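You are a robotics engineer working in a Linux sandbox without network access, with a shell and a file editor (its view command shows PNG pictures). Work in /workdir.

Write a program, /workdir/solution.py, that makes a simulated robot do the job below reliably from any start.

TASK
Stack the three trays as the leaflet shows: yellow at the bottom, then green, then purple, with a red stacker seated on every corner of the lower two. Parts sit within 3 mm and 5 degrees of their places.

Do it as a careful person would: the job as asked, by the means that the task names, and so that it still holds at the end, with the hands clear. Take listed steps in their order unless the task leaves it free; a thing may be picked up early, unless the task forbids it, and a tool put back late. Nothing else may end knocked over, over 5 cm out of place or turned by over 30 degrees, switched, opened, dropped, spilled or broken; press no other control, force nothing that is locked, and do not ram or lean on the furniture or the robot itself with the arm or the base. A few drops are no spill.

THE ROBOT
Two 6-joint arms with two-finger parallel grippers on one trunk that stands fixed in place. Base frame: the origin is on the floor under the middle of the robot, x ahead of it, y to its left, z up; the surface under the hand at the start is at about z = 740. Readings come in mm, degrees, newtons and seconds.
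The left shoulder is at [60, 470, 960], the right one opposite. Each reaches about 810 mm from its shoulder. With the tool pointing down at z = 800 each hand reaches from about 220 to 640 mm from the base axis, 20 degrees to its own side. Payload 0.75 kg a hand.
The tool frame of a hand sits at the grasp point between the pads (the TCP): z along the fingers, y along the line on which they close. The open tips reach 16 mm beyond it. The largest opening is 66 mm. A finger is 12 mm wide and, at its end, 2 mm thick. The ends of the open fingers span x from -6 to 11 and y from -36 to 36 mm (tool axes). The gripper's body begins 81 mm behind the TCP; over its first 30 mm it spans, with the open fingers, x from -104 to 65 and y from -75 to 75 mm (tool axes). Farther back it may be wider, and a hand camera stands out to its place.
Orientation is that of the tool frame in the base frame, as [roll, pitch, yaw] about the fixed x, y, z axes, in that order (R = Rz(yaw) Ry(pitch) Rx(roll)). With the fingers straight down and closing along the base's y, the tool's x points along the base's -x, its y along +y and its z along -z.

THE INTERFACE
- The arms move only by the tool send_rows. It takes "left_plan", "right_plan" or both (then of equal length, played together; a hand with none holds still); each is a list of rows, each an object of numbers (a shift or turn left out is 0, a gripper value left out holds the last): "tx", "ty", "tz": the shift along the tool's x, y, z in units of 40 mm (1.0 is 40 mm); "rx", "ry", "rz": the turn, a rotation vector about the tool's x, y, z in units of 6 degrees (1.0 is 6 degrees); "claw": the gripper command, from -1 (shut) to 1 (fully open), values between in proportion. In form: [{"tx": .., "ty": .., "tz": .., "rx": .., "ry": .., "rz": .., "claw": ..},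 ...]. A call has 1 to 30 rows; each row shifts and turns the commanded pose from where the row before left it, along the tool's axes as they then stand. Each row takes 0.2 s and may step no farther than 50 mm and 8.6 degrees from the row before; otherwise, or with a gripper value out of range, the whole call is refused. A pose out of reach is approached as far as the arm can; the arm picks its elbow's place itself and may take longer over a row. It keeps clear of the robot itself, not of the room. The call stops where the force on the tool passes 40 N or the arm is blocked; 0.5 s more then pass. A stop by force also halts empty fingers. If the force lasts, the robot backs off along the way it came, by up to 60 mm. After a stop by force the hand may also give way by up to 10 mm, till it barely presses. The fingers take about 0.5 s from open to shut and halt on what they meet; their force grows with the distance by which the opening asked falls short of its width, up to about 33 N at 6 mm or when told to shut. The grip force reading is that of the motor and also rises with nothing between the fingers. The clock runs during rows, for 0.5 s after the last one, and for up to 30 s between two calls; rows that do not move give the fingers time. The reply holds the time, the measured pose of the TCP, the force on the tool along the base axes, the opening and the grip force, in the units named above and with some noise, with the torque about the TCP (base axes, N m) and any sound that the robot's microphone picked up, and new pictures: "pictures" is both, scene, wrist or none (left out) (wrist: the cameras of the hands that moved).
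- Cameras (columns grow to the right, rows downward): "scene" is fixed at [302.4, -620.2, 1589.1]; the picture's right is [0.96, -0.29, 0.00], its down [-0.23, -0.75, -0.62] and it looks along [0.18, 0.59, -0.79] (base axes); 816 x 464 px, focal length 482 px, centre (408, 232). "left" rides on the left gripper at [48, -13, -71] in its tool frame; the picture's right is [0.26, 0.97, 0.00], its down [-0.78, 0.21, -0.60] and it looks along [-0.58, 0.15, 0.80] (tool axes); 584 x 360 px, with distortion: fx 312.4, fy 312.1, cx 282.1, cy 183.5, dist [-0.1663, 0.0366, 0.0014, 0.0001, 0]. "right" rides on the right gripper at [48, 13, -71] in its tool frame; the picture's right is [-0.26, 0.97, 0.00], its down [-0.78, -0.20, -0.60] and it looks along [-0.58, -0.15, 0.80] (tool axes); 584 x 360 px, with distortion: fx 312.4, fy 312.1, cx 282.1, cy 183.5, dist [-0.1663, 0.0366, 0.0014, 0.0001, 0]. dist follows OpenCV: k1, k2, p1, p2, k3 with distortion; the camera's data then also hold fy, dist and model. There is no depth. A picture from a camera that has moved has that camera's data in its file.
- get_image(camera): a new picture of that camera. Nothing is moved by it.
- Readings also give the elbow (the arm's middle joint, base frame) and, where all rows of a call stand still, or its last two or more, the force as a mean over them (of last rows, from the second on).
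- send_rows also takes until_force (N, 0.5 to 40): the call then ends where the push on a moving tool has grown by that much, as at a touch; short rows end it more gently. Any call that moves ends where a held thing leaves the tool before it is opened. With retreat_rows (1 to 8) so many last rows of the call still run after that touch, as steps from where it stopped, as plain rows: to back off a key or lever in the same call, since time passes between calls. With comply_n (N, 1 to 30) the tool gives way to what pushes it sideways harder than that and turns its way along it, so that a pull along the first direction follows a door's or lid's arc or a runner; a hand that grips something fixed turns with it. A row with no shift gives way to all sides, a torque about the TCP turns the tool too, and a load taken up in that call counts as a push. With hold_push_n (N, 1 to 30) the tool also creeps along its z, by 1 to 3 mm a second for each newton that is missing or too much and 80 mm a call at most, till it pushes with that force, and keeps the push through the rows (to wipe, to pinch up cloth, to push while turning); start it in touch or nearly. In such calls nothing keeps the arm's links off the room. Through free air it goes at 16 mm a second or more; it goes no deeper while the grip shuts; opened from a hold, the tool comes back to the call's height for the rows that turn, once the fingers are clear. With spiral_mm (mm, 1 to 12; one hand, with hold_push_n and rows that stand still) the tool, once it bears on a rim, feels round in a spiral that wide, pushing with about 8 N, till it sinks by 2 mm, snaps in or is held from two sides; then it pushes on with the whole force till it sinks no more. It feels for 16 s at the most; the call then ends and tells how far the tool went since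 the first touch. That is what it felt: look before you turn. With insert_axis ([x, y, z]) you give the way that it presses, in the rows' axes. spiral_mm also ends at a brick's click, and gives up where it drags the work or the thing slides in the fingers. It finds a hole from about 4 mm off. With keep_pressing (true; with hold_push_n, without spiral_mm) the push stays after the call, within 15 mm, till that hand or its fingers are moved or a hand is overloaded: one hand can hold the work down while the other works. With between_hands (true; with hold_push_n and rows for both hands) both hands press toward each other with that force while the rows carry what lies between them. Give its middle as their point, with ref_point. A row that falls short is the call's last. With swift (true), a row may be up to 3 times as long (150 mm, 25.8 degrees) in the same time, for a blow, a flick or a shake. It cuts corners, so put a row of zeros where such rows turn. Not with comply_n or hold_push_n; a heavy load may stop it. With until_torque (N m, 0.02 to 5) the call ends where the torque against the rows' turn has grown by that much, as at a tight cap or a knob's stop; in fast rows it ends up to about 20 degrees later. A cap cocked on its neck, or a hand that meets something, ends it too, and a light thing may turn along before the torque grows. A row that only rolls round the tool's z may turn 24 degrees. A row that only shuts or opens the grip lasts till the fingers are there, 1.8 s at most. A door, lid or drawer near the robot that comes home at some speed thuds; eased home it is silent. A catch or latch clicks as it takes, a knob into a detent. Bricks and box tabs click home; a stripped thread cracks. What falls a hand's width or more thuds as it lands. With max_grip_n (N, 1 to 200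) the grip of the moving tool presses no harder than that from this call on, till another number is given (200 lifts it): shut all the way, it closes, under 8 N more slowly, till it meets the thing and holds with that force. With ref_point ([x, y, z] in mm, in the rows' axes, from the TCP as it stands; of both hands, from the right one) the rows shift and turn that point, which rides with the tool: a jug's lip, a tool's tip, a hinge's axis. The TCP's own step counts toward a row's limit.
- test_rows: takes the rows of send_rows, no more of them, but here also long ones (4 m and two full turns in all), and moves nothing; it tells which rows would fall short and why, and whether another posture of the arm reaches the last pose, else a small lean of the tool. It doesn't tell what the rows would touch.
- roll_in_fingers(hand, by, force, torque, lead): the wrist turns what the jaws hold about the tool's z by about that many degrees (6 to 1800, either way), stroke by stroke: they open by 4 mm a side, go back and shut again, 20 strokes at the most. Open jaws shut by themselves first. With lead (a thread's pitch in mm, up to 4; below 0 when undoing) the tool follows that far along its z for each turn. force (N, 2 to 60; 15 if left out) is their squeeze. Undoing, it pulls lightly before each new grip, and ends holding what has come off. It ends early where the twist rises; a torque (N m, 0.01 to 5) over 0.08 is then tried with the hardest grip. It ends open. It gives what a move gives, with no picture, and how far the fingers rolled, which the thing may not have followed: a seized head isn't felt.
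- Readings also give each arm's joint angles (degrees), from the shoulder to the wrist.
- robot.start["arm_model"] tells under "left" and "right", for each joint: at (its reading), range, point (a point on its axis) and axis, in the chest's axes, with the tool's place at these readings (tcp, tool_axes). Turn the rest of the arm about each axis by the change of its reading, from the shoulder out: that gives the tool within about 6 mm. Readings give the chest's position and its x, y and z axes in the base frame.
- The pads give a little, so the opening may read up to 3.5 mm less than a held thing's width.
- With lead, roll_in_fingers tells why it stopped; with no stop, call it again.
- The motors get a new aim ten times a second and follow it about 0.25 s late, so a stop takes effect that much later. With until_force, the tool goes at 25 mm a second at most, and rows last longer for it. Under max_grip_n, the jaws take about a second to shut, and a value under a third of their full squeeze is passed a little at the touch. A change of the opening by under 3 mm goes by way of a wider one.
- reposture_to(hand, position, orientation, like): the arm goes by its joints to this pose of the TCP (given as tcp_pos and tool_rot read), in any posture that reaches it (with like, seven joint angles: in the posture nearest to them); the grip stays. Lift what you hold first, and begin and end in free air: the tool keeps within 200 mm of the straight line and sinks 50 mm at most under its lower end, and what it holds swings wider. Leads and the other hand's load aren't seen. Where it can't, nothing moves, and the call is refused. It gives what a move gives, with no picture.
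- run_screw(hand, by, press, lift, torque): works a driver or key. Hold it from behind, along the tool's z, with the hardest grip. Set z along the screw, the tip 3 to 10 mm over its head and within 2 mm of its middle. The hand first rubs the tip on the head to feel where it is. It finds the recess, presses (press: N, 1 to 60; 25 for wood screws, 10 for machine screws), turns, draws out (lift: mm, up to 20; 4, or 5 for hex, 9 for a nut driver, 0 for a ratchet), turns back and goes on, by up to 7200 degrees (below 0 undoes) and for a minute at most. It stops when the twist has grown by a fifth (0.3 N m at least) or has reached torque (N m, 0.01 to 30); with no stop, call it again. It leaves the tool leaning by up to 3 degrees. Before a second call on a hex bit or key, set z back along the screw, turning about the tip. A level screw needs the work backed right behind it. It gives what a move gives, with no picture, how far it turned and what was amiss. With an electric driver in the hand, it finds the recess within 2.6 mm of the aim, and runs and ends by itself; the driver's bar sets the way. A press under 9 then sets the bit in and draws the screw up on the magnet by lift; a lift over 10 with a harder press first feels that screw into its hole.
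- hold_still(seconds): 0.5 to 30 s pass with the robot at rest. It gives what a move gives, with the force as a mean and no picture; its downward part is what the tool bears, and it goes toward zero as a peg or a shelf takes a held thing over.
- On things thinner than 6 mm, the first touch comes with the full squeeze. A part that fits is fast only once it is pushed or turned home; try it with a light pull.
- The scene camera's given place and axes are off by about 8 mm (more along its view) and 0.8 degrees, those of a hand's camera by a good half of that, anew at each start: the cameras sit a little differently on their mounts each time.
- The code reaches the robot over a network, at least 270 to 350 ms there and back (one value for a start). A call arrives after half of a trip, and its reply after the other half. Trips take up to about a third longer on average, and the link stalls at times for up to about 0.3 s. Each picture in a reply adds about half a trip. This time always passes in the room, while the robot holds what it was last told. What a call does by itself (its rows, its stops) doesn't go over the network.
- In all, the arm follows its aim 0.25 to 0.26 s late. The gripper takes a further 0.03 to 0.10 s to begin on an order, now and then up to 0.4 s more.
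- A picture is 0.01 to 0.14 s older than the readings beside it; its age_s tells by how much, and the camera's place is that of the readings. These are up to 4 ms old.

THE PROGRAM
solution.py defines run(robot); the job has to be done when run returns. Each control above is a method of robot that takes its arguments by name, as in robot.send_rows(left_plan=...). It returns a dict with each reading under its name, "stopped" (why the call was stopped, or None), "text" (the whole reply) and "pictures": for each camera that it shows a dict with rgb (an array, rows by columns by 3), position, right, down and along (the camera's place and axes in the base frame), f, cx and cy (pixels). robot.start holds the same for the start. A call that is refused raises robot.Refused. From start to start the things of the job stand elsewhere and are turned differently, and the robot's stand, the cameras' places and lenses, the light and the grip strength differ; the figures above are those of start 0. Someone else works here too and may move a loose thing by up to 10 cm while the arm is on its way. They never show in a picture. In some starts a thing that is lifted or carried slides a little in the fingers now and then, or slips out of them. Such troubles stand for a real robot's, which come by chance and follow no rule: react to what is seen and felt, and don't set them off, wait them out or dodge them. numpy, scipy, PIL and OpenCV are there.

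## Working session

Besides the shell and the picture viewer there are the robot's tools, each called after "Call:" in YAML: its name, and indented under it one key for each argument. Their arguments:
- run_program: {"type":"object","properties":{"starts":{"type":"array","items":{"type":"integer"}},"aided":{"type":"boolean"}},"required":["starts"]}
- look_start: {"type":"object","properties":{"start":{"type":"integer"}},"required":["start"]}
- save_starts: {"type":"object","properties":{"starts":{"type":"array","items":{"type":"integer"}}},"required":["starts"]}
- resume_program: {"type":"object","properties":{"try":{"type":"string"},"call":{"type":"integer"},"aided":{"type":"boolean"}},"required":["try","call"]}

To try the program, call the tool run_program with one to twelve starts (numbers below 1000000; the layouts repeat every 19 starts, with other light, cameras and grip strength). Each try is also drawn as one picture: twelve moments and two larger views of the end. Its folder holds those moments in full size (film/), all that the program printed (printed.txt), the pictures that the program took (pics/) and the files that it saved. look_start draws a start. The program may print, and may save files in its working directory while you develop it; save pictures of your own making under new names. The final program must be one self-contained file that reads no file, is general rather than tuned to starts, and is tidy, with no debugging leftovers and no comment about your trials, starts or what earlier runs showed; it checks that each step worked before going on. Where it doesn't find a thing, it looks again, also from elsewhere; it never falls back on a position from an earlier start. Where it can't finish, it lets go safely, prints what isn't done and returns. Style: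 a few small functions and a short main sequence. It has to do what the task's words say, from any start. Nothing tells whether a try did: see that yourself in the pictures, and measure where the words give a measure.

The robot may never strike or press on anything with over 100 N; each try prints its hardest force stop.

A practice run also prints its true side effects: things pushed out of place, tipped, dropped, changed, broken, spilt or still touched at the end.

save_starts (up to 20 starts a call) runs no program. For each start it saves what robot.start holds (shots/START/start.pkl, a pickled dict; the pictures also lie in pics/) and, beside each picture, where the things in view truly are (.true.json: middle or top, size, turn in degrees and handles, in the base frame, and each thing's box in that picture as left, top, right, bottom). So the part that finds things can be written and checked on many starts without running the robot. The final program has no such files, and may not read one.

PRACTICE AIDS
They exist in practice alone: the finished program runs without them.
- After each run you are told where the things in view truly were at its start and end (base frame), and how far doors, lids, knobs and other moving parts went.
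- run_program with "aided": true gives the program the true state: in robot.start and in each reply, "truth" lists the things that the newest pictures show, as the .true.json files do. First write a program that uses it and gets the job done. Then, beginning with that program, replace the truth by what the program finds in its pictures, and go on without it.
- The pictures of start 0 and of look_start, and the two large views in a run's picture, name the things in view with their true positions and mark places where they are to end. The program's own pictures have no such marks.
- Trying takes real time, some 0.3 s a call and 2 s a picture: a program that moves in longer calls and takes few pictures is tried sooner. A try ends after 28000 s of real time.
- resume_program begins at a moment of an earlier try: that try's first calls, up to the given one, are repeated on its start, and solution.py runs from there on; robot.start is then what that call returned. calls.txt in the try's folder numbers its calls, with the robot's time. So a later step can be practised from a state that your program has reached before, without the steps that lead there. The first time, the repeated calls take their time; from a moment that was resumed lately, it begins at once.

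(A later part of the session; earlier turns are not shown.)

```bash
cd /workdir && wc -l src/*.py && cat build.sh && cat src/a_geometry.py src/b_vision.py
```

```text
  156 src/a_geometry.py
  389 src/b_vision.py
  191 src/c_arm.py
  232 src/d_plan.py
  187 src/e_move.py
  278 src/f_job.py
 1433 total
#!/bin/bash
# build.sh [final]
cd /workdir; cat src/*.py > solution.py
[ "$1" = final ] || cat >> solution.py <<'X'


import sys; sys.path.insert(0, '/workdir'); import dev; dev.instrument(globals())
X
python3 -m py_compile solution.py && wc -l solution.py
"""Stack three trays (yellow, green, purple) with a red stacker on each corner of the lower two.

Poses are 4x4 matrices in mm and angles are degrees. A tray's frame lies in the middle of its
rim, x along its length. A stacker's frame lies in its middle, with its fence at -x and -y.
"""
from collections import namedtuple
from contextlib import suppress
from copy import copy
from itertools import product

import cv2
import numpy as np
from numpy.linalg import inv, norm

TABLE_Z, MAT_Z, BOARD_Z = 740.0, 745.0, 755.0
MAT_SIZE = (270, 190)
TRAY_SIZE = (240, 150, 20)
RIM = (118.7, 73.7)             # half length and width of the rim's centre line
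SEAT_INSET = 11.3               # from that line inward to the middle of a seated stacker
SEAT_RISE = 12.5                # from the rim up to the middle of a seated stacker
MOUTH = 12.0                    # so high above its place, a stacker or a tray is about to enter it
TRAY_PITCH = 44.0               # from rim to rim in the stack
WORK_MIDDLE = (500, 0)          # of the space that both hands reach
WIDE_OPEN = 66.0
COLOURS = ("yellow", "green", "purple")


class Setback(Exception):
    """A step did not go as planned: look again before going on."""


class Unreachable(Setback):
    """The arm cannot get there; nothing has moved."""


class Moved(Setback):
    """A thing was seen somewhat off its place: plan anew, but there is no need to search."""


# ---------------------------------------------------------------- geometry

def turn(axis, angle):
    """Rotation about x (0), y (1) or z (2), as a pose; the angle may be an array."""
    a = np.radians(angle)
    i, j = (axis + 1) % 3, (axis + 2) % 3
    M = np.tile(np.eye(4), np.shape(a) + (1, 1))
    M[..., i, i] = M[..., j, j] = np.cos(a)
    M[..., j, i], M[..., i, j] = np.sin(a), -np.sin(a)
    return M


def shift(x=0.0, y=0.0, z=0.0):
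    M = np.eye(4)
    M[:3, 3] = x, y, z
    return M


def twist(v):
    """Pose from a shift and a rotation vector."""
    M = shift(*v[:3])
    M[:3, :3] = cv2.Rodrigues(np.radians(np.array(v[3:], float)))[0]
    return M


def untwist(M):
    R = M[:3, :3]
    small = np.array([R[2, 1] - R[1, 2], R[0, 2] - R[2, 0], R[1, 0] - R[0, 1]]) / 2
    vector = small if np.trace(R) > 2.9999 else cv2.Rodrigues(R.copy())[0].ravel()
    return np.r_[M[:3, 3], np.degrees(vector)]


def nudged(M, v):
    """M shifted along the base axes and turned about its own origin."""
    N = twist(v) @ M
    N[:3, 3] = M[:3, 3] + v[:3]
    return N


def gap(A, B):
    """The nudge that takes pose A to pose B."""
    return np.r_[B[:3, 3] - A[:3, 3], untwist(B @ inv(A))[3:]]


def apart(A, B):
    return norm(A[:3, 3] - B[:3, 3])


def act(M, points):
    return points @ np.swapaxes(M[..., :3, :3], -1, -2) + M[..., None, :3, 3]


def unit(v):
    return v / (norm(v, axis=-1, keepdims=True) + 1e-9)


def yaw_of(M):
    return np.degrees(np.arctan2(M[1, 0], M[0, 0]))


def tilt_of(M):
    return np.degrees(np.arccos(np.clip(M[2, 2], -1, 1)))


def flat(M):
    return shift(*M[:3, 3]) @ turn(2, yaw_of(M))


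def facing(tray, like):
    """A tray is the same after half a turn: the one of its two frames that is nearer to like."""
    return tray if tray[:3, 0] @ like[:3, 0] >= 0 else tray @ turn(2, 180)


def jacobian(f, x, step=1e-2):
    here = f(x)
    return np.array([(f(x + d) - here) / step for d in np.eye(len(x)) * step]).T


# ---------------------------------------------------------------- kinematics

UPPER_ARM, FOREARM, HAND = (59.55, 300.0), 300.0, 199.75
JOINT_LOW = np.array([-100, -60, 26, -168, -98, -168])
JOINT_HIGH = np.array([100, 67, 165, 168, 118, 168])
DOWN = np.diag([-1.0, 1, -1, 1])


def forward(shoulder, q):
    """Tool pose for joint angles (any number of sets)."""
    a, b, c, d, e, f = np.moveaxis(q, -1, 0)
    return (shift(*shoulder) @ turn(2, a) @ turn(1, b) @ shift(UPPER_ARM[0], 0, UPPER_ARM[1])
            @ turn(1, c - 90) @ shift(FOREARM) @ turn(0, d) @ turn(1, e) @ turn(0, f)
            @ shift(HAND) @ turn(1, 90))


def inverse(shoulder, M):
    """Both wrist postures (first axis) that reach the tool poses M; nan where out of reach."""
    x, y, z = np.moveaxis(M[..., :3, 3] - HAND * M[..., :3, 2] - shoulder, -1, 0)
    upper, d = np.hypot(*UPPER_ARM), np.sqrt(x * x + y * y + z * z)
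    d = np.where(d < upper + FOREARM, d, np.nan)
    slope = np.arctan2(np.hypot(x, y), z)
    raised = np.arccos((upper ** 2 + d * d - FOREARM ** 2) / (2 * upper * d))
    dropped = np.arccos((FOREARM ** 2 + d * d - upper ** 2) / (2 * FOREARM * d))
    a = np.degrees(np.arctan2(y, x))
    b = np.degrees(slope - raised - np.arctan2(*UPPER_ARM))
    c = np.degrees(slope + dropped) - b
    W = turn(1, 90 - b - c) @ turn(2, -a) @ M @ turn(1, -90)
    wrists = [np.degrees([np.arctan2(s * W[..., 1, 0], -s * W[..., 2, 0]),
                          s * np.arccos(np.clip(W[..., 0, 0], -1, 1)),
                          np.arctan2(s * W[..., 0, 1], s * W[..., 0, 2])]) for s in (1, -1)]
    return np.array([np.stack([a, b, c, *wrist], -1) for wrist in wrists])


def tool_reading(reply, side):
    roll, pitch, yaw = reply[side + "_tool_rot"]
    return shift(*reply[side + "_tcp_pos"]) @ turn(2, yaw) @ turn(1, pitch) @ turn(0, roll)


# ---------------------------------------------------------------- pictures

FINGER = np.array([(x, y, z) for xs, ys, z in (((-3, 8), (0, 2), 16), ((-25, 22), (4, 28), -40),
                                               ((-30, 24), (8, 45), -55), ((-30, 20), (20, 70), -75))
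                   for x in xs for y in ys])


def sample(image, pixels, outside=0):
    flat = np.clip(pixels, -99, 9999).astype("f4").reshape(-1, pixels.shape[-2], 2)
    values = cv2.remap(image.astype("f4", copy=False), flat, None, cv2.INTER_LINEAR,
                       borderValue=outside)
    return values.reshape(pixels.shape[:-1] + image.shape[2:])


def grown(mask, by):
    return cv2.dilate(mask.astype("u1"), np.ones((2 * by + 1,) * 2, "u1")) > 0


def colour_masks(rgb):
    smooth = cv2.GaussianBlur(rgb.astype("f4"), (0, 0), 1.0)
    hue, sat, value = cv2.split(cv2.cvtColor(smooth, cv2.COLOR_RGB2HSV))
    hue = (hue + 90) % 360 - 90

    def band(low, high, least_sat, least_value):
        return (hue > low) & (hue < high) & (sat > least_sat) & (value > least_value)

    black = ((value < 135) & (value * sat < 22)) | (value < 30)
    return {"yellow": band(36, 60, 0.38, 70) & (hue + 40 * sat > 59),
            "green": band(60, 98, 0.28, 35), "purple": band(-55, -6, 0.27, 28),
            "red": band(-6, 17, 0.45, 30), "mat": band(105, 175, 0.14, 35),
            "black": grown(~grown(~black, 2), 2)}


class View:
    """A picture from a hand camera, with the arm's readings at that moment."""

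    def __init__(self, arm, picture):
        self.arm, self.joints, self.reading = arm, arm.joints, arm.reading
        self.rgb = picture["rgb"]
        self.lens = [picture[k] for k in ("f", "fy", "cx", "cy")] + list(picture["dist"][:4])
        self.mask = colour_masks(self.rgb)
        self.camera = self.camera_with(arm.errors)
        left, right = (self.outline(act(arm.pose, (FINGER + [0, arm.width / 2, 0]) * [1, k, 1])) for k in (1, -1))
        self.blind = grown(self.mask["black"] & grown(left | right, 3), 2)
        if arm.load:
            self.blind &= ~grown(self.mask["red"], 5)
        self.blind[:3] = self.blind[-3:] = self.blind[:, :3] = self.blind[:, -3:] = True

    def camera_with(self, errors):
        """The camera's pose, given the errors of the six joints and of the camera's mount."""
        tool = self.arm.corrected(self.joints, self.reading, errors[:6])
        return tool @ self.arm.mount @ twist(errors[6:])

    def project(self, points):
        fx, fy, cx, cy, k1, k2, p1, p2 = self.lens
        X = (points - self.camera[:3, 3]) @ self.camera[:3, :3]
        x, y = np.moveaxis(X[..., :2] / np.maximum(X[..., 2:], 1), -1, 0)
        r = np.minimum(x * x + y * y, 2.5)
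        k = 1 + k1 * r + k2 * r * r
        return np.stack([fx * (x * k + 2 * p1 * x * y + p2 * (r + 2 * x * x)) + cx,
                         fy * (y * k + 2 * p2 * x * y + p1 * (r + 2 * y * y)) + cy], -1)

    def outline(self, points):
        """Mask of the convex body with these points."""
        hull = cv2.convexHull(np.clip(self.project(points), -4000, 4000).astype("i4"))
        return cv2.fillConvexPoly(np.zeros(self.rgb.shape[:2], "u1"), hull, 1) > 0

    def across(self, points, directions):
        """For points on edges: pixel, direction across the edge as seen, pixel step for 1 mm."""
        normals = unit(np.cross(points - self.camera[:3, 3], directions))
        pixels = self.project(points)
        return pixels, normals, self.project(points + normals) - pixels


def peak_offset(left, middle, right):
    return np.clip(0.5 * (left - right) / np.minimum(left - 2 * middle + right, -1e-6), -1, 1)


# ---------------------------------------------------------------- seeing trays and the mat

CELL = 4
PLAN_GRID = np.moveaxis(np.mgrid[160:880:CELL, -680:680:CELL, 0:1], 0, -1)[:, :, 0].astype("f4")
RIM_CORNERS = np.array([(x * RIM[0], y * RIM[1], -0.4)
                        for x, y in ((1, 1), (-1, 1), (-1, -1), (1, -1))])
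TrayFit = namedtuple("TrayFit", "pose information sides support")


def plan_map(view, colour, z, unknown=()):
    """The plane at height z from above: 1 where it shows the colour, -1 where not, 0 if unseen."""
    image = np.where(view.mask[colour], 1, -1) * ~view.blind
    for other in unknown:
        image[grown(view.mask[other], 6) & (image < 0)] = 0
    return sample(image, view.project(PLAN_GRID + [0, 0, z]))


def best_rectangle(plan, size, z, step=4):
    """Pose of the rectangle that covers most of a plan map, and the share it finds filled."""
    count, labels, stats, _ = cv2.connectedComponentsWithStats((plan > 0.2).astype("u1"))
    if count < 2:
        return None, 0.0
    left, top, width, height, _ = stats[1 + stats[1:, 4].argmax()]
    window = np.s_[max(top - 40, 0):top + height + 40, max(left - 40, 0):left + width + 40]
    x, y = np.mgrid[-42:43, -42:43] * CELL
    found = []
    for yaw in range(0, 180, step):
        c, s = turn(2, yaw)[:2, 0]
        inside = np.minimum(size[0] / 2 - abs(c * x + s * y), size[1] / 2 - abs(c * y - s * x))
        kernel = np.clip(inside / CELL + 0.5, 0, 1).astype("f4")
        filled = cv2.filter2D(plan[window], -1, kernel / kernel.sum(),
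                              borderType=cv2.BORDER_CONSTANT)
        place = PLAN_GRID[window].reshape(-1, 3)[filled.argmax()]
        found.append((shift(*place[:2], z) @ turn(2, yaw), filled.max()))
    return max(found, key=lambda item: item[1])


def trace_rim(view, white, hidden, a, b, reach):
    """Find the bright rim within reach (mm) of the line a-b.

    Gives rows of (point, normal, offset, pixels per mm) and the number of points in view."""
    t = np.arange(6, norm(b - a) - 6, 1.6) / norm(b - a)
    points = a + (b - a) * t[:, None]
    pixels, normals, steps = view.across(points, b - a)
    scale = np.clip(norm(steps, axis=1), 0.2, 20)
    offsets = np.linspace(-reach, reach, 49)
    strip = pixels[:, None] + offsets[:, None] * steps[:, None]
    flank = (np.hypot(2.2 / scale, 2.3)[:, None] * steps)[:, None]
    middle, left, right = (cv2.GaussianBlur(sample(white, strip + k * flank), (15, 1), 12 / reach) for k in (0, -1, 1))
    shown = sum(sample(hidden, strip + k * flank, 1) for k in (0, -0.6, 0.6)) == 0
    ridge = (middle - (left + right) / 2 - abs(left - right) / 4) * shown
    ends, each = np.arange(4, 45, 2), np.arange(len(t))
    lines = np.rint(ends[:, None, None] * (1 - t) + ends[:, None] * t).astype(int).reshape(-1, len(t))
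    line = lines[np.tanh(np.maximum(ridge, 0))[each, lines].sum(1).argmax()]
    near = line[:, None] + np.arange(-3, 4)
    top = near[each, ridge[each[:, None], near].argmax(1)]
    below, at, above = (ridge[each, top + k] for k in (-1, 0, 1))
    good = (at > 0.07) & (at >= below) & (at >= above) & (below != 0) & (above != 0)
    offset = offsets[top] + peak_offset(below, at, above) * reach / 24
    in_view = (good | shown[each[:, None], near].all(1)).sum()
    return np.c_[points, normals, offset, scale][good & (good.sum() > 0.4 * in_view)], in_view


def edge_rows(points, normals, centre):
    """How far edge points move along their normals when their body is nudged."""
    return np.concatenate([normals, np.radians(np.cross(points - centre, normals))], -1)


def fit_tray(view, guess, reaches=(14, 6, 4), doubt=(10, 10, 10, 4, 4, 4)):
    """Refine a tray's pose on its rim; doubt says how far the guess may be off."""
    white = np.log(cv2.GaussianBlur(view.rgb.astype("f4"), (0, 0), 0.8).min(2) + 15)
    hidden = (view.blind | grown(~grown(~view.mask["red"], 3), 4)).astype("f4")
    pose, prior = guess, np.diag(1 / np.square(doubt, dtype=float))
    for reach in reaches:
        corners = act(pose, RIM_CORNERS)
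        traces = [trace_rim(view, white, hidden, corners[i - 1], corners[i], reach) for i in range(4)]
        marks = np.vstack([found for found, _ in traces])
        rows, offsets = edge_rows(marks[:, :3], marks[:, 3:6], pose[:3, 3]), marks[:, 6]
        step = np.zeros(6)
        for width in (reach, reach / 2, reach / 4, reach / 8):
            weights = 0.6 / (1 + 1 / marks[:, 7] ** 2) / (1 + ((offsets - rows @ step) / width) ** 2)
            information = rows.T * weights @ rows
            step = np.linalg.solve(information + prior,
                                   rows.T * weights @ offsets + prior @ gap(pose, guess))
        pose = nudged(pose, step)
    agreeing = (abs(offsets - rows @ step) < 0.9).sum()
    return TrayFit(pose, information, sum(len(found) > 7 for found, _ in traces),
                   agreeing / max(sum(count for _, count in traces), 30))


def find_tray(view, colour, heights, leans):
    """Search one view for a tray whose rim is near one of the heights and leans."""
    fits = []
    for z in heights if view.mask[colour].sum() > 3000 else ():
        pose, filled = best_rectangle(plan_map(view, colour, z - 6), (232, 142), z)
        if filled > 0.4:
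            fits += [fit_tray(view, pose @ lean, (18, 10, 5, 4)) for lean in leans]
    fits = [fit for fit in fits if fit.sides >= 3 and fit.support > 0.7
            and sample(view.mask[colour], view.project(act(fit.pose, TRAY.balls[:, :3]))).mean() > 0.4]
    return max(fits, key=lambda fit: fit.sides + fit.support, default=None)


def find_mat(views):
    plan = sum(plan_map(view, "mat", MAT_Z, ("yellow", "red")) for view in views)
    pose, filled = best_rectangle(np.clip(plan, -0.5, 1), MAT_SIZE, MAT_Z, step=2)
    return pose if filled > 0.05 else None


def calibrate(arms, sightings):
    """Find the joint and camera errors with which all sightings of each tray agree.

    A sighting is (view, colour, fit). Gives the misfit of each, in standard deviations."""
    first = {}
    for _, colour, fit in sightings:
        first.setdefault(colour, shift(*fit.pose[:2, 3], MAT_Z + TRAY_SIZE[2]) @ turn(2, yaw_of(fit.pose)))
    doubt = np.array(([1.5] * 3 + [2.5] * 3 + [4] * 3 + [0.25] * 3) * 2
                     + [99, 99, 1, 0.5, 0.5, 99] + [99, 99, 30, 9, 9, 99] * 2)
    terms = []
    for view, colour, fit in sightings:
        spread = inv(fit.information + 1e-4 * np.eye(6)) + np.diag([0.4] * 3 + [0.15] * 3) ** 2
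        terms.append((view, colour, inv(view.camera) @ facing(fit.pose, first[colour]),
                      inv(np.linalg.cholesky(spread))))

    def misfits(x):
        errors, moves = dict(zip(arms, x[:24].reshape(2, 12))), dict(zip(COLOURS, x[24:].reshape(3, 6)))
        return np.concatenate([scale @ gap(view.camera_with(errors[view.arm]) @ seen,
                                           nudged(first[colour], moves[colour]))
                               for view, colour, seen, scale in terms])

    x = np.zeros(len(doubt))
    for width in (999, 30, 8, 4, 3):
        rows, off = jacobian(misfits, x), misfits(x)
        weights = np.repeat(1 / (1 + (norm(off.reshape(-1, 6), axis=1) / width) ** 2), 6)
        x -= np.linalg.solve(rows.T * weights @ rows + np.diag(doubt ** -2.0),
                             rows.T * weights @ off + x / doubt ** 2)
    for arm, errors in zip(arms, x[:24].reshape(2, 12)):
        arm.errors = errors
    return norm(misfits(x).reshape(-1, 6), axis=1)


# ---------------------------------------------------------------- seeing stackers

# Section through a stacker: fence, deck, inner block, slot and outer wall.
SECTION = [(-17, -21.5), (-17, 21.2), (-13.3, 16), (-13.3, 10.5), (17, 10.5), (17, -20.8),
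           (-8.4, -20.8), (-8.4, -12.5), (-13.3, -12.5), (-14.2, -21.5)]
STACKER_BLOCKS = np.array([[(-17, -17, -12.5), (17, 17, 10.5)], [(-8.4, -8.4, -20.8), (17, 17, 0)],
                           [(-17, -17, -21.5), (-13.6, 17, 16)], [(-17, -17, -21.5), (17, -13.6, 16)],
                           [(-17, -17, 0), (-16.3, 17, 21.2)], [(-17, -17, 0), (17, -16.3, 21.2)],
                           [(-17, -17, 0), (-15.1, 17, 18.6)], [(-17, -17, 0), (17, -15.1, 18.6)]], "f4")
RESTING_FACES = np.array([np.eye(4), turn(0, 90), turn(0, -90), turn(1, 90), turn(1, -90), turn(0, 180)])
CUBE_TURNS = np.array([shift(z=-5) @ face @ turn(2, yaw) @ shift(z=5)
                       for face in RESTING_FACES for yaw in (0, 90, 180, 270)])
StackerFit = namedtuple("StackerFit", "pose score support lead")


def stacker_edges(spacing=4.5):
    """Points along all edges of a stacker, and the edges' directions."""
    lines = set()
    for (u, z), (v, w) in zip(SECTION, SECTION[1:]):
        lines |= {((u, 17, z), (v, 17, w)), ((17, u, z), (17, v, w))}
    for u, z in SECTION:
        if u < 17 and z != -12.5:
            lines |= {((u, u, z), (u, 17, z)), ((u, u, z), (17, u, z))}
    points, directions = [], []
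    for a, b in np.array(sorted(lines)):
        count = max(1, round(norm(b - a) / spacing))
        points += [a + (b - a) * (i + 0.5) / count for i in range(count)]
        directions += [unit(b - a)] * count
    return np.array(points), np.array(directions)


EDGE_POINTS, EDGE_DIRECTIONS = stacker_edges()


def first_hit(eyes, points):
    """How far (mm) before the points the lines of sight enter a stacker; -inf for a miss."""
    rays = unit(points - eyes).astype("f4") + 1e-7
    a, b = ((STACKER_BLOCKS[:, k].T[..., None, None] - np.moveaxis(points, -1, 0)[:, None].astype("f4"))
            / np.moveaxis(rays, -1, 0)[:, None] for k in (0, 1))
    enter, leave = np.minimum(a, b).max(0), np.maximum(a, b).min(0)
    return np.where(enter < leave, -enter, -np.inf).max(0)


def edge_kinds(view, poses):
    """Which edge points show in the view, and on which side (if any) the outline has its red."""
    eyes = act(inv(poses), view.camera[None, :3, 3])
    normals = unit(np.cross(EDGE_POINTS - eyes, EDGE_DIRECTIONS))
    one, other = (first_hit(eyes, EDGE_POINTS + k * normals) for k in (0.9, -0.9))
    side = np.isfinite(one).astype(int) - np.isfinite(other)
    return first_hit(eyes, EDGE_POINTS + 0 * normals) < 1.5, side


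def red_edges(view):
    """Image of the gradients of redness (outlines), of shade within red (creases), and of sight."""
    r, g, _ = cv2.split(cv2.GaussianBlur(view.rgb.astype("f4"), (0, 0), 0.8))
    red, redness = view.mask["red"], r - 1.4 * g
    near = np.ones((7, 7), "u1")
    contrast = cv2.dilate(redness, near) - cv2.erode(redness, near) + 8
    layers = []
    for image, gain in ((redness, 4 * (grown(red, 3) & grown(~red, 3)) / contrast),
                        (np.log(r + g + 20), 14 * ~grown(~red, 2))):
        layers += [cv2.Sobel(image, -1, i, 1 - i) / 8 * gain * ~view.blind for i in (1, 0)]
    return np.dstack(layers).astype("f4")


def match_edges(view, edges, poses, kinds, reach):
    """Match each pose's edge points within reach (mm).

    Gives their rows, offsets, strengths and pixels per mm, which are in view and which lack red."""
    shown, side = kinds
    points = act(poses, EDGE_POINTS)
    pixels, normals, steps = view.across(points, EDGE_DIRECTIONS @ poses[:, :3, :3].swapaxes(1, 2))
    offsets = np.linspace(-reach, reach, 13)
    strip = sample(edges, pixels[..., None, :] + offsets[:, None] * steps[..., None, :])
    x, y = np.moveaxis(unit(steps)[..., None, :].astype("f4"), -1, 0)
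    crease = abs(strip[..., 2] * x + strip[..., 3] * y) - abs(strip[..., 2] * y - strip[..., 3] * x)
    outline = (side[..., None] * (strip[..., 0] * x + strip[..., 1] * y)
               - abs(strip[..., 0] * y - strip[..., 1] * x))
    answer = np.maximum(outline, 0) + np.tanh(np.maximum(crease, 0)) * np.where(side, 0.4, 1)[..., None]
    top = 1 + (answer * (1 - 0.6 * (offsets / reach) ** 2))[..., 1:-1].argmax(-1)[..., None]
    below, at, above = (np.take_along_axis(answer, top + k, -1)[..., 0] for k in (-1, 0, 1))
    offset = offsets[top[..., 0]] + peak_offset(below, at, above) * reach / 6
    shown = shown & (sample(view.blind, pixels, 1) == 0)
    strength = np.clip(at * 2.2 - 0.2, 0, 1) * shown * np.where(side, 1, min(3 / reach, 1) ** 2)
    bare = shown & (sample(view.mask["red"], pixels + 1.5 * side[..., None] * steps) == 0)
    return (edge_rows(points, normals, poses[:, None, :3, 3]), offset, strength,
            np.clip(norm(steps, axis=-1), 0.3, 3), shown, bare)


def fit_stackers(views, guesses, reaches, doubt=(8, 8, 8, 15, 15, 15), frame=np.eye(4)):
    """Refine many guesses of one stacker's pose on the edges in the views; best fit first.

    doubt says how far the guesses may be off, along and about the axes of the frame."""
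    edges, poses = [red_edges(view) for view in views], np.array(guesses)
    axes = np.kron(np.eye(2), frame[:3, :3]) / doubt
    prior, moved = axes @ axes.T, np.zeros((len(poses), 6))
    for turn_number, reach in enumerate(reaches):
        if turn_number % 2 == 0:
            kinds = [edge_kinds(view, poses) for view in views]
        matches = [match_edges(*each, poses, kind, reach) for *each, kind in zip(views, edges, kinds)]
        rows, offsets, strength, scale, shown, bare = (np.concatenate(part, 1) for part in zip(*matches))
        left = offsets
        for width in (reach / 2, reach / 4):
            weighted = rows.swapaxes(1, 2) * (strength * scale ** 2 / (1 + (left / width) ** 2))[:, None]
            steps = np.linalg.solve(weighted @ rows + prior,
                                    weighted @ offsets[..., None] - prior @ moved[..., None])
            left = offsets - (rows @ steps)[..., 0]
        moved += steps[..., 0]
        poses = np.array([nudged(pose, step) for pose, step in zip(poses, steps[..., 0])])
    outline = np.concatenate([side != 0 for _, side in kinds], 1) & shown
    agreeing = strength * np.exp(-0.5 * left ** 2 / (0.12 + 0.3 / scale ** 2))
    scores = ((agreeing - 0.25 * shown - 0.45 * outline - bare) * scale).sum(1)
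    supports = (agreeing * outline).sum(1) / np.maximum(outline.sum(1), 12)
    return [StackerFit(poses[i], scores[i], supports[i], 0.0) for i in np.argsort(-scores)]


def identify_stacker(views, pose):
    """Tell which way round a roughly known block lies; lead is the margin to the next best way."""
    best, *others = fit_stackers(views, pose @ CUBE_TURNS, (6, 4, 3, 2))
    rivals = [fit.score for fit in others if norm(gap(fit.pose, best.pose)[3:]) > 40]
    return best._replace(lead=best.score - max(rivals))


def locate_stacker(views, point):
    """The full pose of the stacker whose block lies near the point."""
    leans = [np.eye(4)] + [turn(2, a) @ turn(0, 26) @ turn(2, -a) for a in range(0, 360, 60)]
    guesses = [shift(*point) @ lean @ turn(2, yaw + 90 * i) @ shift(z=5)
               for lean in leans for i, yaw in enumerate(range(0, 90, 18))]
    rough = fit_stackers(views, guesses, (10, 7, 5, 3))[0]
    return identify_stacker(views, identify_stacker(views, rough.pose).pose)


def best_views(views, point, count=4):
    """The views that show most of a stacker at the point."""
    ball = point + 15 * np.array(list(product((-1, 0, 1), repeat=3)))
    worth = [sample(view.mask["red"], view.project(ball)).mean() ** 2
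             / norm(point - view.camera[:3, 3]) for view in views]
    return [views[i] for i in np.argsort(worth)[::-1][:count] if worth[i] > 0.3 * max(worth)]


def red_votes(view, points):
    """For each point: up to 1 if a red block could be centred there, -1 if not, 0 if unseen."""
    depth = cv2.distanceTransform((view.mask["red"] | view.blind).astype("u1"), cv2.DIST_L2, 3)
    pixels = view.project(points)
    radius = sample(depth, pixels, 999) * norm(points - view.camera[:3, 3], axis=-1) / view.lens[0]
    vote = np.clip(radius / 9 - 1, -1, 1)
    return np.minimum(vote, sample(view.mask["red"], pixels))


def find_stackers(views):
    """All stackers that the views agree on."""
    views = [view for view in views if view.mask["red"].sum() > 200]
    places = [np.zeros((0, 3))]
    for z in np.arange(TABLE_Z + 17, TABLE_Z + 110, 7.5):
        plane = PLAN_GRID + [0, 0, z]
        places.append(plane[sum((red_votes(view, plane) for view in views), 0 * plane[..., 0]) > 0.8])
    places, found = np.vstack(places)[:30000], []
    votes = np.array([red_votes(view, places) for view in views] if len(places) else [[0]])
    for _ in range(14):
        if votes.sum(0).max() <= 0.8:
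            break
        point = places[votes.sum(0).argmax()]
        fit = locate_stacker(best_views(views, point), point)
        votes[:, norm(places - point, axis=1) < 26] = 0
        if fit.support > 0.45 and all(apart(fit.pose, other.pose) > 28 for other in found):
            found.append(fit)
            for view, vote in zip(views, votes):
                vote[sample(view.outline(act(fit.pose, 1.1 * EDGE_POINTS)), view.project(places)) > 0] = 0
    return found
```

```bash
cd /workdir && cat src/c_arm.py src/d_plan.py
```

```text
# ---------------------------------------------------------------- driving an arm

ROUGH = np.array([2.0, 2.0, 2.5, 2.0, 2.0, 2.0])      # tolerances on a pose's shift and turn
FINE = np.array([0.6, 0.6, 4.0, 1.8, 1.8, 1.2])
FLAT = np.array([0.9, 0.9, 4.0, 0.9, 1.1, 0.4])
SHOULDER_PITCH = np.eye(6)[1]


def friction(q, laden):
    """How far the command must lead each joint to move it backward, and forward."""
    heights = (forward((0, 0, 0), q + np.eye(7, 6)) @ shift(-12, 0, -110))[:, 2, 3]
    weight = (heights[:6] - heights[6]) * (1.3 if laden else 1)
    sag = weight * [0, 0.155, 0.08, 0.33, 0.33, 0]
    stick = [0.14, 0.72, 0.42, 0.2, 0.24, 0.25] + abs(weight) * [0, 0.052, 0, 0, 0, 0]
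    return sag - stick, sag + stick


def strides(poses, mm, degrees):
    """The lengths of the steps between poses, in units of the given shift or turn."""
    steps = np.array([gap(A, B) for A, B in zip(poses, poses[1:])])
    return np.maximum(norm(steps[:, :3], axis=1) / mm, norm(steps[:, 3:], axis=1) / degrees)


class Arm:
    """An arm with soft joints. joints and reading are as read; q and pose are corrected."""

    def __init__(self, robot, side):
        start, picture = robot.start, robot.start["pictures"][side]
        self.robot, self.side, self.sign = robot, side, 1 if side == "left" else -1
        self.mirror = np.array([-self.sign, 1, 1, -self.sign, 1, -self.sign])
        self.shoulder = np.round(start["chest position"]) + start["arm_model"][side]["point"][1]
        self.errors, self.load, self.grip = np.zeros(12), None, np.eye(4)
        self.note(start)
        camera = shift(*picture["position"])
        camera[:3, :3] = np.c_[picture["right"], picture["down"], picture["along"]]
        self.mount = twist(untwist(inv(self.reading) @ camera))
        self.anchor()

    @property
    def q(self):
        return self.joints + self.errors[:6]

    @property
    def pose(self):
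        return self.corrected(self.joints, self.reading, self.errors[:6])

    @property
    def held(self):
        """The pose of the load, or of the tool if the hand is empty."""
        return self.pose @ self.grip

    @property
    def has_tray(self):
        return self.load is not None and self.load.shape is TRAY

    def corrected(self, joints, reading, offsets):
        return forward(self.shoulder, joints + offsets) @ inv(forward(self.shoulder, joints)) @ reading

    def note(self, reply):
        self.joints = np.delete(reply[self.side + "_joint angles"], 2) * self.mirror
        self.reading = tool_reading(reply, self.side)
        self.width = reply[self.side + "_gripper_width"]

    def anchor(self):
        """Rows are relative to the commanded pose, so set that to a known one that holds the arm here."""
        self.aim = self.joints + np.mean(friction(self.q, self.has_tray), 0)
        M = forward(self.shoulder, self.aim)
        angles = np.degrees([np.arctan2(M[2, 1], M[2, 2]), -np.arcsin(M[2, 0])]).tolist() + [yaw_of(M)]
        with suppress(self.robot.Refused):
            self.note(self.robot.reposture_to(hand=self.side, position=M[:3, 3].tolist(), orientation=angles,
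                                              like=np.insert(self.aim * self.mirror, 2, 0).tolist()))

    def view(self):
        return View(self, self.send([{"tz": 0}], pictures="wrist")["pictures"][self.side])

    def send(self, rows, **options):
        for first in range(0, len(rows), 30):
            reply = self.robot.send_rows(**{self.side + "_plan": rows[first:first + 30]}, **options)
            self.note(reply)
            if reply["stopped"] or "out of reach" in reply["text"]:
                self.anchor()
            if reply["stopped"]:
                raise Setback(reply["stopped"])
        return reply

    def fingers(self, opening):
        self.send([{"claw": 2 * opening / WIDE_OPEN - 1}])

    def play(self, aims, opening=None):
        """Command these joint angles one after the other, as rows of allowed length."""
        path = [self.aim]
        for aim in aims:
            count = int(strides(forward(self.shoulder, np.array([path[-1], aim])), 48, 8.3)[0]) + 1
            path += list(np.linspace(path[-1], aim, count + 1)[1:])
        self.aim, poses = path[-1], forward(self.shoulder, np.array(path))
        steps = [untwist(inv(A) @ B) / [40, 40, 40, 6, 6, 6] for A, B in zip(poses, poses[1:])]
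        rows = [dict(zip(("tx", "ty", "tz", "rx", "ry", "rz"), step.tolist())) for step in steps]
        if opening:
            rows[0]["claw"] = 2 * opening / WIDE_OPEN - 1
        self.send(rows)

    def follow(self, path, opening=None):
        """Pass through the joint angles, leading each joint by its friction."""
        lead, aims = self.aim - self.joints, []
        for before, q in zip([self.q, *path], path):
            way = np.sign(q - before) * (abs(q - before) > 0.02)
            short = np.where(way < 0, *friction(q, self.has_tray)) - lead
            lead += short * np.where(way * short > 0, 1, np.minimum(abs(q - before) / 10, 1))
            aims.append(q - self.errors[:6] + lead)
        self.play(aims, opening)

    def glide(self, path, mm, degrees, **options):
        """Follow a finely drawn path at so much a row, starting and ending at half that pace."""
        way = np.r_[0, np.cumsum(strides(forward(self.shoulder, path), mm, degrees) + 1e-6)]
        marks = np.cumsum([0.5] + [1] * int(way[-1]) + [0.5])
        self.follow(np.array([np.interp(marks / marks[-1], way / way[-1], q) for q in path.T]).T, **options)

    def joints_for(self, poses, like):
        """For each tool pose the joint angles nearest to like."""
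        options = like + (inverse(self.shoulder, poses) - like + 180) % 360 - 180
        if np.isnan(options).any():
            raise Setback(f"a pose is out of the {self.side} arm's reach")
        return options[abs(options - like).sum(-1).argmin(0), np.arange(len(poses))]

    def line(self, goal, mm=15, **options):
        """Move the load (or the empty tool) straight to the goal."""
        here = self.held
        poses = np.array([nudged(here, share * gap(here, goal)) for share in np.linspace(0, 1, 9)])
        path = self.joints_for(poses @ inv(self.grip), self.q)
        self.glide(path - path[0] + self.q, mm, 4, **options)

    def joint_change(self, nudge, tolerance):
        """How the joints give the load a nudge: without the sticky shoulder and elbow if that will do."""
        here = forward(self.shoulder, self.q) @ self.grip
        effect = jacobian(lambda q: gap(here, forward(self.shoulder, q) @ self.grip) / tolerance, self.q)
        for free in ([1, 0, 0, 1, 1, 1], [1, 1, 0, 1, 1, 1], [1] * 6):
            rows = effect * free
            change = np.linalg.solve(rows.T @ rows + 0.03 * np.eye(6), rows.T @ (nudge / tolerance))
            if abs(nudge / tolerance - rows @ change).max() < 0.6:
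                break
        return change

    def step(self, goal, tolerance):
        """One small move of the load (or the empty tool) toward the goal."""
        change = self.joint_change(gap(self.held, goal) * [0.7, 0.7, 1, 0.8, 0.8, 0.8], tolerance)
        backward, onward = np.array(friction(self.q, self.has_tray)) - (self.aim - self.joints)
        slack = np.maximum(onward - 0.3, 0) * (change > 0.1) + np.minimum(backward + 0.3, 0) * (change < -0.1)
        self.play([self.aim + change + slack * [0, 1, 1, 0, 0, 0]])

    def sinking(self):
        """The nudge that the load gets when the shoulder alone lets it down by a degree."""
        return gap(*forward(self.shoulder, np.array([self.q, self.q + SHOULDER_PITCH])) @ self.grip)

    def sink(self, z, presses):
        """Let the load down to a height, or lightly onto what it meets.

        Only the shoulder moves, so that the load keeps to one line however the joints stick."""
        for press in presses:
            change = (z - self.held[2, 3]) / self.sinking()[2]
            slack = friction(self.q, self.has_tray)[1][1] - (self.aim - self.joints)[1]
            if change > 0.12:
                change = min(change + max(slack - 0.2, 0.1), change + slack + press)
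                self.play([self.aim + share * change * SHOULDER_PITCH for share in (0.4, 0.7, 1)])

    def stir(self, middle, radius):
        """Move the load once round a small level circle about the middle."""
        circle = [radius * turn(2, angle)[:2, 0] for angle in range(0, 361, 40)] + [(0, 0)]
        self.play([self.aim + self.joint_change(np.array([x, y, 0, 0, 0, 0]), FINE * [1, 1, 2, 2, 2, 1])
                   for x, y in circle + gap(self.held, middle)[:2]])

    def settle(self, goal, tolerance, tries=5):
        """Step till the readings show the load (or the empty tool) at the goal."""
        for _ in range(tries):
            if (abs(gap(self.held, goal)) < tolerance).all():
                return
            self.step(goal, tolerance)

    def above(self, mouth, height):
        """The pose, so much higher, from which the load would sink through the mouth."""
        way = self.sinking()
        return nudged(mouth, way / way[2] * height)

    def line_up(self, mouth, tolerance):
        """Step till the load is about to sink through the mouth."""
        for _ in range(7):
            goal = self.above(mouth, np.clip(self.held[2, 3] - mouth[2, 3], 3, 6))
            if (abs(gap(self.held, goal)) < tolerance).all():
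                return
            self.step(goal, tolerance)


# ---------------------------------------------------------------- things and the room they take

Shape = namedtuple("Shape", "middle half balls grasps grasp_costs opening widths")
BACK_OFF, LIFT, ASIDE = 65, 45, 38
TOWARD_CAMERA = np.array([0.56, 0, -0.83])      # from the fingertips, in the tool's axes


def pinch(lean, depth):
    """The tool leaning about its closing line, with the fingertips so deep beyond the origin."""
    return turn(1, lean) @ DOWN @ shift(-2.5, 0, depth - 16)


def stacker_shape():
    sides = [(turn(2, yaw), 0) for yaw in (0, 90, 180, 270)] + [(turn(0, 90), 8), (turn(0, -90), 8)]
    grasps, costs = zip(*[(side @ pinch(lean, depth), cost + extra) for side, cost in sides
                          for lean in np.arange(-180, 180, 11.25) for depth, extra in ((8, 0), (1, 2))])
    balls = np.array(list(product((-7, 7), (-7, 7), (-11, 11), [13])))
    return Shape(np.eye(4), (17, 17, 21.5), balls, np.array(grasps), np.array(costs), 50, (27, 48))


def tray_shape():
    walls = [(turn(2, yaw) @ shift(y=RIM[yaw % 180 == 0]), 30 * (yaw % 180 > 0)) for yaw in (0, 90, 180, 270)]
    grasps, costs = zip(*[(wall @ turn(2, flip) @ shift(z=abs(lean) / 12 - 10) @ pinch(lean, 0), cost + abs(lean) / 12)
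                          for wall, cost in walls for flip in (0, 180) for lean in range(-40, 41, 8)])
    balls = np.array(list(product(np.linspace(-110, 110, 11), np.linspace(-65, 65, 7), [-10], [10])))
    return Shape(shift(z=-10), np.divide(TRAY_SIZE, 2), balls, np.array(grasps), np.array(costs), 12, (1.2, 8))


STACKER, TRAY = stacker_shape(), tray_shape()
SEATS = [shift(x * (RIM[0] - SEAT_INSET), y * (RIM[1] - SEAT_INSET), SEAT_RISE) @ turn(2, yaw)
         for x, y, yaw in ((-1, -1, 0), (1, -1, 90), (1, 1, 180), (-1, 1, 270))]


class Thing:
    def __init__(self, name, shape, pose):
        self.name, self.shape, self.pose, self.home = name, shape, pose, pose


class Cell:
    """What is known of the table. level counts the trays that are in place on the yellow one."""

    def __init__(self, robot):
        self.left, self.right = self.arms = Arm(robot, "left"), Arm(robot, "right")
        self.mat, self.trays, self.loose = None, {}, []
        self.level, self.seated, self.known, self.surveys = 0, set(), False, 0

    @property
    def top(self):
        return self.trays[COLOURS[self.level]]

    @property
    def next(self):
        return self.trays[COLOURS[self.level + 1]]

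    def build_up(self):
        """The next tray is in its place."""
        place = flat(self.top.pose) @ shift(z=TRAY_PITCH)
        self.level, self.seated = self.level + 1, set()
        self.top.pose = place

    def other(self, arm):
        return self.right if arm is self.left else self.left

    def things(self, but=None):
        """Boxes (pose, half size) around the trays and stackers."""
        return ([(thing.pose @ thing.shape.middle, thing.shape.half)
                 for thing in [*self.trays.values(), *self.loose] if thing is not but]
                + [(self.top.pose @ SEATS[corner], STACKER.half) for corner in self.seated])

    def strays(self):
        """The loose trays that lie over the stack."""
        above = [(self.top.pose @ shift(z=70), (RIM[0] + 8, RIM[1] + 8, 55))]
        return [tray for tray in map(self.trays.get, COLOURS[self.level + 1:])
                if clearance(tray.pose[None], TRAY.balls, above)[0] < 2]

    def hindrances(self):
        """The loose stackers that lie in a tray or so near a seat that the fingers have no room."""
        boxes = ([(tray.pose @ shift(z=40), (*RIM, 50)) for tray in self.trays.values()]
                 + [(self.top.pose @ SEATS[corner], (42, 42, 21)) for corner in set(range(4)) - self.seated])
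        return [stacker for stacker in self.loose if clearance(stacker.pose[None], STACKER.balls, boxes)[0] < 0]

    def fixtures(self):
        """Boxes for the table with its boards, the trunk, the leaflet behind the mat and side walls."""
        x, y = self.mat[:2, 3] if self.mat is not None else WORK_MIDDLE
        return [(shift(z=BOARD_Z - 506), (2000, 2000, 500)), (np.eye(4), (200, 700, 845)),
                (shift(x + 165, y, TABLE_Z) @ turn(1, 25) @ shift(100, 0, 160), (100, 260, 170)),
                (shift(y=1140), (2000, 500, 2000)), (shift(y=-1140), (2000, 500, 2000))]


def hand_balls(opening):
    """Balls (x, y, z, radius) that fill the fingers, the gripper's body, its cameras and the wrist."""
    finger = [(-1, 15, 1.5), (7, 15, 1.5), (-3, 8, 2.5), (8, 8, 2.5), (-4, 0, 4), (8, 0, 4), (-6, -10, 7),
              (8, -10, 7), (-9, -25, 12), (8, -25, 12), (-13, -46, 18), (13, -46, 18)]
    return np.array([(x, side * (opening / 2 + 0.9 * r), z, r) for x, z, r in finger for side in (-1, 1)]
                    + list(product((-9, 12), (-60, -30, 0, 30, 60), [-94], [26]))
                    + list(product([51], (-14, 14), [-80], [22]))
                    + list(product((-98, -72), (-10, 10), (-114, -128), [29]))
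                    + list(product([-7], [0], (-145, -200), [42])))


def hand_boxes(arm):
    return [(arm.pose @ shift(z=-32), (25, 55, 48)), (arm.pose @ shift(-24, 0, -150), (90, 75, 80))]


def clearance(poses, balls, boxes):
    """For each pose of a body of balls, its least distance from the boxes."""
    points, least = act(poses, balls[:, :3]).astype("f4"), np.full(len(poses), 99.0)
    for pose, half in boxes:
        beyond = abs(act(inv(pose).astype("f4"), points)) - np.array(half, "f4")
        least = np.minimum(least, (norm(np.maximum(beyond, 0), axis=-1) - balls[:, 3]).min(-1))
    return least


# ---------------------------------------------------------------- planning

Move = namedtuple("Move", "arm thing grasp place final")
MOVE_COST = 4.0


def hovering(tools, rise, peering=False):
    """The tool poses raised; if peering, so that the camera sees past the fingers where they were."""
    tools = shift(z=rise) @ tools
    if peering:
        tools[..., :2, 3] += rise * tools[..., :2, :3] @ TOWARD_CAMERA - ASIDE * unit(tools[..., :2, 0])
    return tools


def strain(arm, q):
    """The cost of being near the joints' limits or a straight wrist; inf beyond them."""
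    q = q - arm.errors[:6]
    room = np.concatenate([np.minimum(q - JOINT_LOW, JOINT_HIGH - q), abs(q[..., 4:5]) - 10], -1)
    cost = (np.clip(1 - room / [10, 10, 10, 20, 12, 20, 20], 0, 1) ** 2).sum(-1)
    return np.where((room > 0).all(-1), 5 * cost + (q[..., 3] / 130) ** 2 + (q[..., 5] / 220) ** 2, np.inf)


def tool_costs(arm, tools, opening, boxes, peering=False):
    """How awkward it is to come to each tool pose and to leave it, and the joint angles there."""
    costs, joints = np.full(tools.shape[:-2], np.inf), np.zeros(tools.shape[:-2] + (6,))
    steep = tools[..., 2, 2] < -0.5
    tools = tools[steep]
    stations = np.array([tools, tools @ shift(z=-BACK_OFF), hovering(tools, LIFT, peering)])
    q = inverse(arm.shoulder, stations)
    effort = np.where(np.ptp(q, axis=1).max(-1) < 50, strain(arm, q).max(1), np.inf)
    joints[steep], effort = q[effort.argmin(0), 0, np.arange(len(tools))], effort.min(0)
    reached = np.isfinite(effort)
    room = clearance(tools[reached], hand_balls(opening), boxes)
    effort[reached] += np.where(room > -1, 3 * np.clip(1 - room / 5, 0, 2) ** 2, np.inf)
    costs[steep] = effort + 20 * (1 + tools[:, 2, 2]) ** 2
    return costs, joints


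def posture(arm, tool):
    """The least awkward joint angles for a tool pose."""
    q = np.nan_to_num(inverse(arm.shoulder, np.array([tool, tool @ shift(z=-BACK_OFF)])))
    return q[np.minimum(strain(arm, q), 99).sum(1).argmin(), 0]


def free_places(cell, thing, places):
    return places[clearance(places, thing.shape.balls, cell.things(but=thing)) > 6]


def plan_move(cell, things, goals, rests):
    """The first move of the cheapest way to bring one of the things to a goal.

    On the way it may be set down at the rests, to be gripped anew or by the other hand."""
    shape = things[0].shape

    def costs(poses, but, peering=False):
        tools, boxes = poses[:, None] @ shape.grasps, cell.fixtures() + cell.things(but)
        return np.stack([tool_costs(arm, tools, shape.opening, boxes, peering)[0] for arm in cell.arms], 1)

    def nearest(poses):
        return min(things, key=lambda thing: norm(poses[:, :3, 3] - thing.pose[:3, 3], axis=1).min())

    rests = free_places(cell, nearest(rests), rests)
    at_goal, at_rest = costs(goals, nearest(goals), shape is STACKER), costs(rests, nearest(rests))
    if shape is STACKER:
        cameras = np.stack([goals[:, None] @ shape.grasps @ arm.mount for arm in cell.arms], 1)
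        at_goal += 10 * (1 + cameras[..., 2, 2])
    onward = np.full(len(rests), np.inf)
    for _ in range(4):
        by_place = np.concatenate([at_goal, at_rest + onward[:, None, None]]) + shape.grasp_costs
        onward = MOVE_COST + (1.2 * at_rest + by_place.min(0)).min((1, 2))
    options = []
    for thing in things:
        skews = np.array([0, -15, 15, -30, 30] if shape is STACKER else [0])
        starts = np.array([nudged(thing.pose, [0, 0, 0, 0, 0, skew]) for skew in skews])
        total = costs(starts, thing) + by_place.min(0) + abs(skews)[:, None, None]
        start, arm, grasp = np.unravel_index(total.argmin(), total.shape)
        place = by_place[:, arm, grasp].argmin()
        options.append((total.min() - 2 * (tilt_of(thing.pose) > 60),
                        Move(cell.arms[arm], thing, inv(thing.pose) @ starts[start] @ shape.grasps[grasp],
                             np.concatenate([goals, rests])[place], place < len(goals))))
    cost, move = min(options, key=lambda option: option[0])
    if np.isinf(cost):
        raise Setback(f"found no way to move the {things[0].name}")
    return move


def stack_site(cell):
    """Where the yellow tray should stand: on the mat, drawn in so that the hands reach its corners."""
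    x, y = cell.mat[:2, 3]
    yaw = np.clip(yaw_of(cell.mat) % 180, 86, 94)
    return (shift(x - np.clip(0.5 * (x - 470), 0, 45), y - np.clip(y, -25, 25), MAT_Z + TRAY_SIZE[2])
            @ turn(2, yaw))


def well_sited(cell):
    """Whether the yellow tray stands flat, near its site, with its corners no harder to reach."""
    site, pose = stack_site(cell), cell.trays["yellow"].pose
    here, there = (max(min(apart(tray @ seat, shift(*arm.shoulder)) for arm in cell.arms) for seat in SEATS)
                   for tray in (pose, site))
    off = gap(facing(pose, site), site)
    slack = 1.5 if cell.seated else 1
    return (here < max(there, 645) + 10 * slack ** 2 and norm(off[:3]) < 40 * slack
            and abs(off[5]) < 12 * slack and tilt_of(pose) < 2 * slack)


def stacker_rests(cell):
    """Poses for a stacker on the bare table in front of the mat."""
    x, y = stack_site(cell)[:2, 3]
    return np.array([shift(x - 140, y + aside, TABLE_Z + abs(face[2, :3]) @ STACKER.half) @ turn(2, yaw) @ face
                     for aside in (-60, 0, 60) for yaw in range(0, 360, 20) for face in RESTING_FACES[:5]])


def tray_rests(cell, tray):
    """Level poses for a tray, on the mat for the yellow one and where they were found for the others."""
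    spots = ([stack_site(cell)[:3, 3], cell.mat[:3, 3] + [0, 0, TRAY_SIZE[2]]] if tray is cell.trays["yellow"]
             else [np.r_[tray.home[:2, 3] + [x, y], BOARD_Z + TRAY_SIZE[2]] for x in (0, -25, 25) for y in (0, -25, 25)])
    return np.array([shift(*spot) @ turn(2, yaw_of(tray.home) + yaw) for spot in spots for yaw in range(0, 360, 10)])
```

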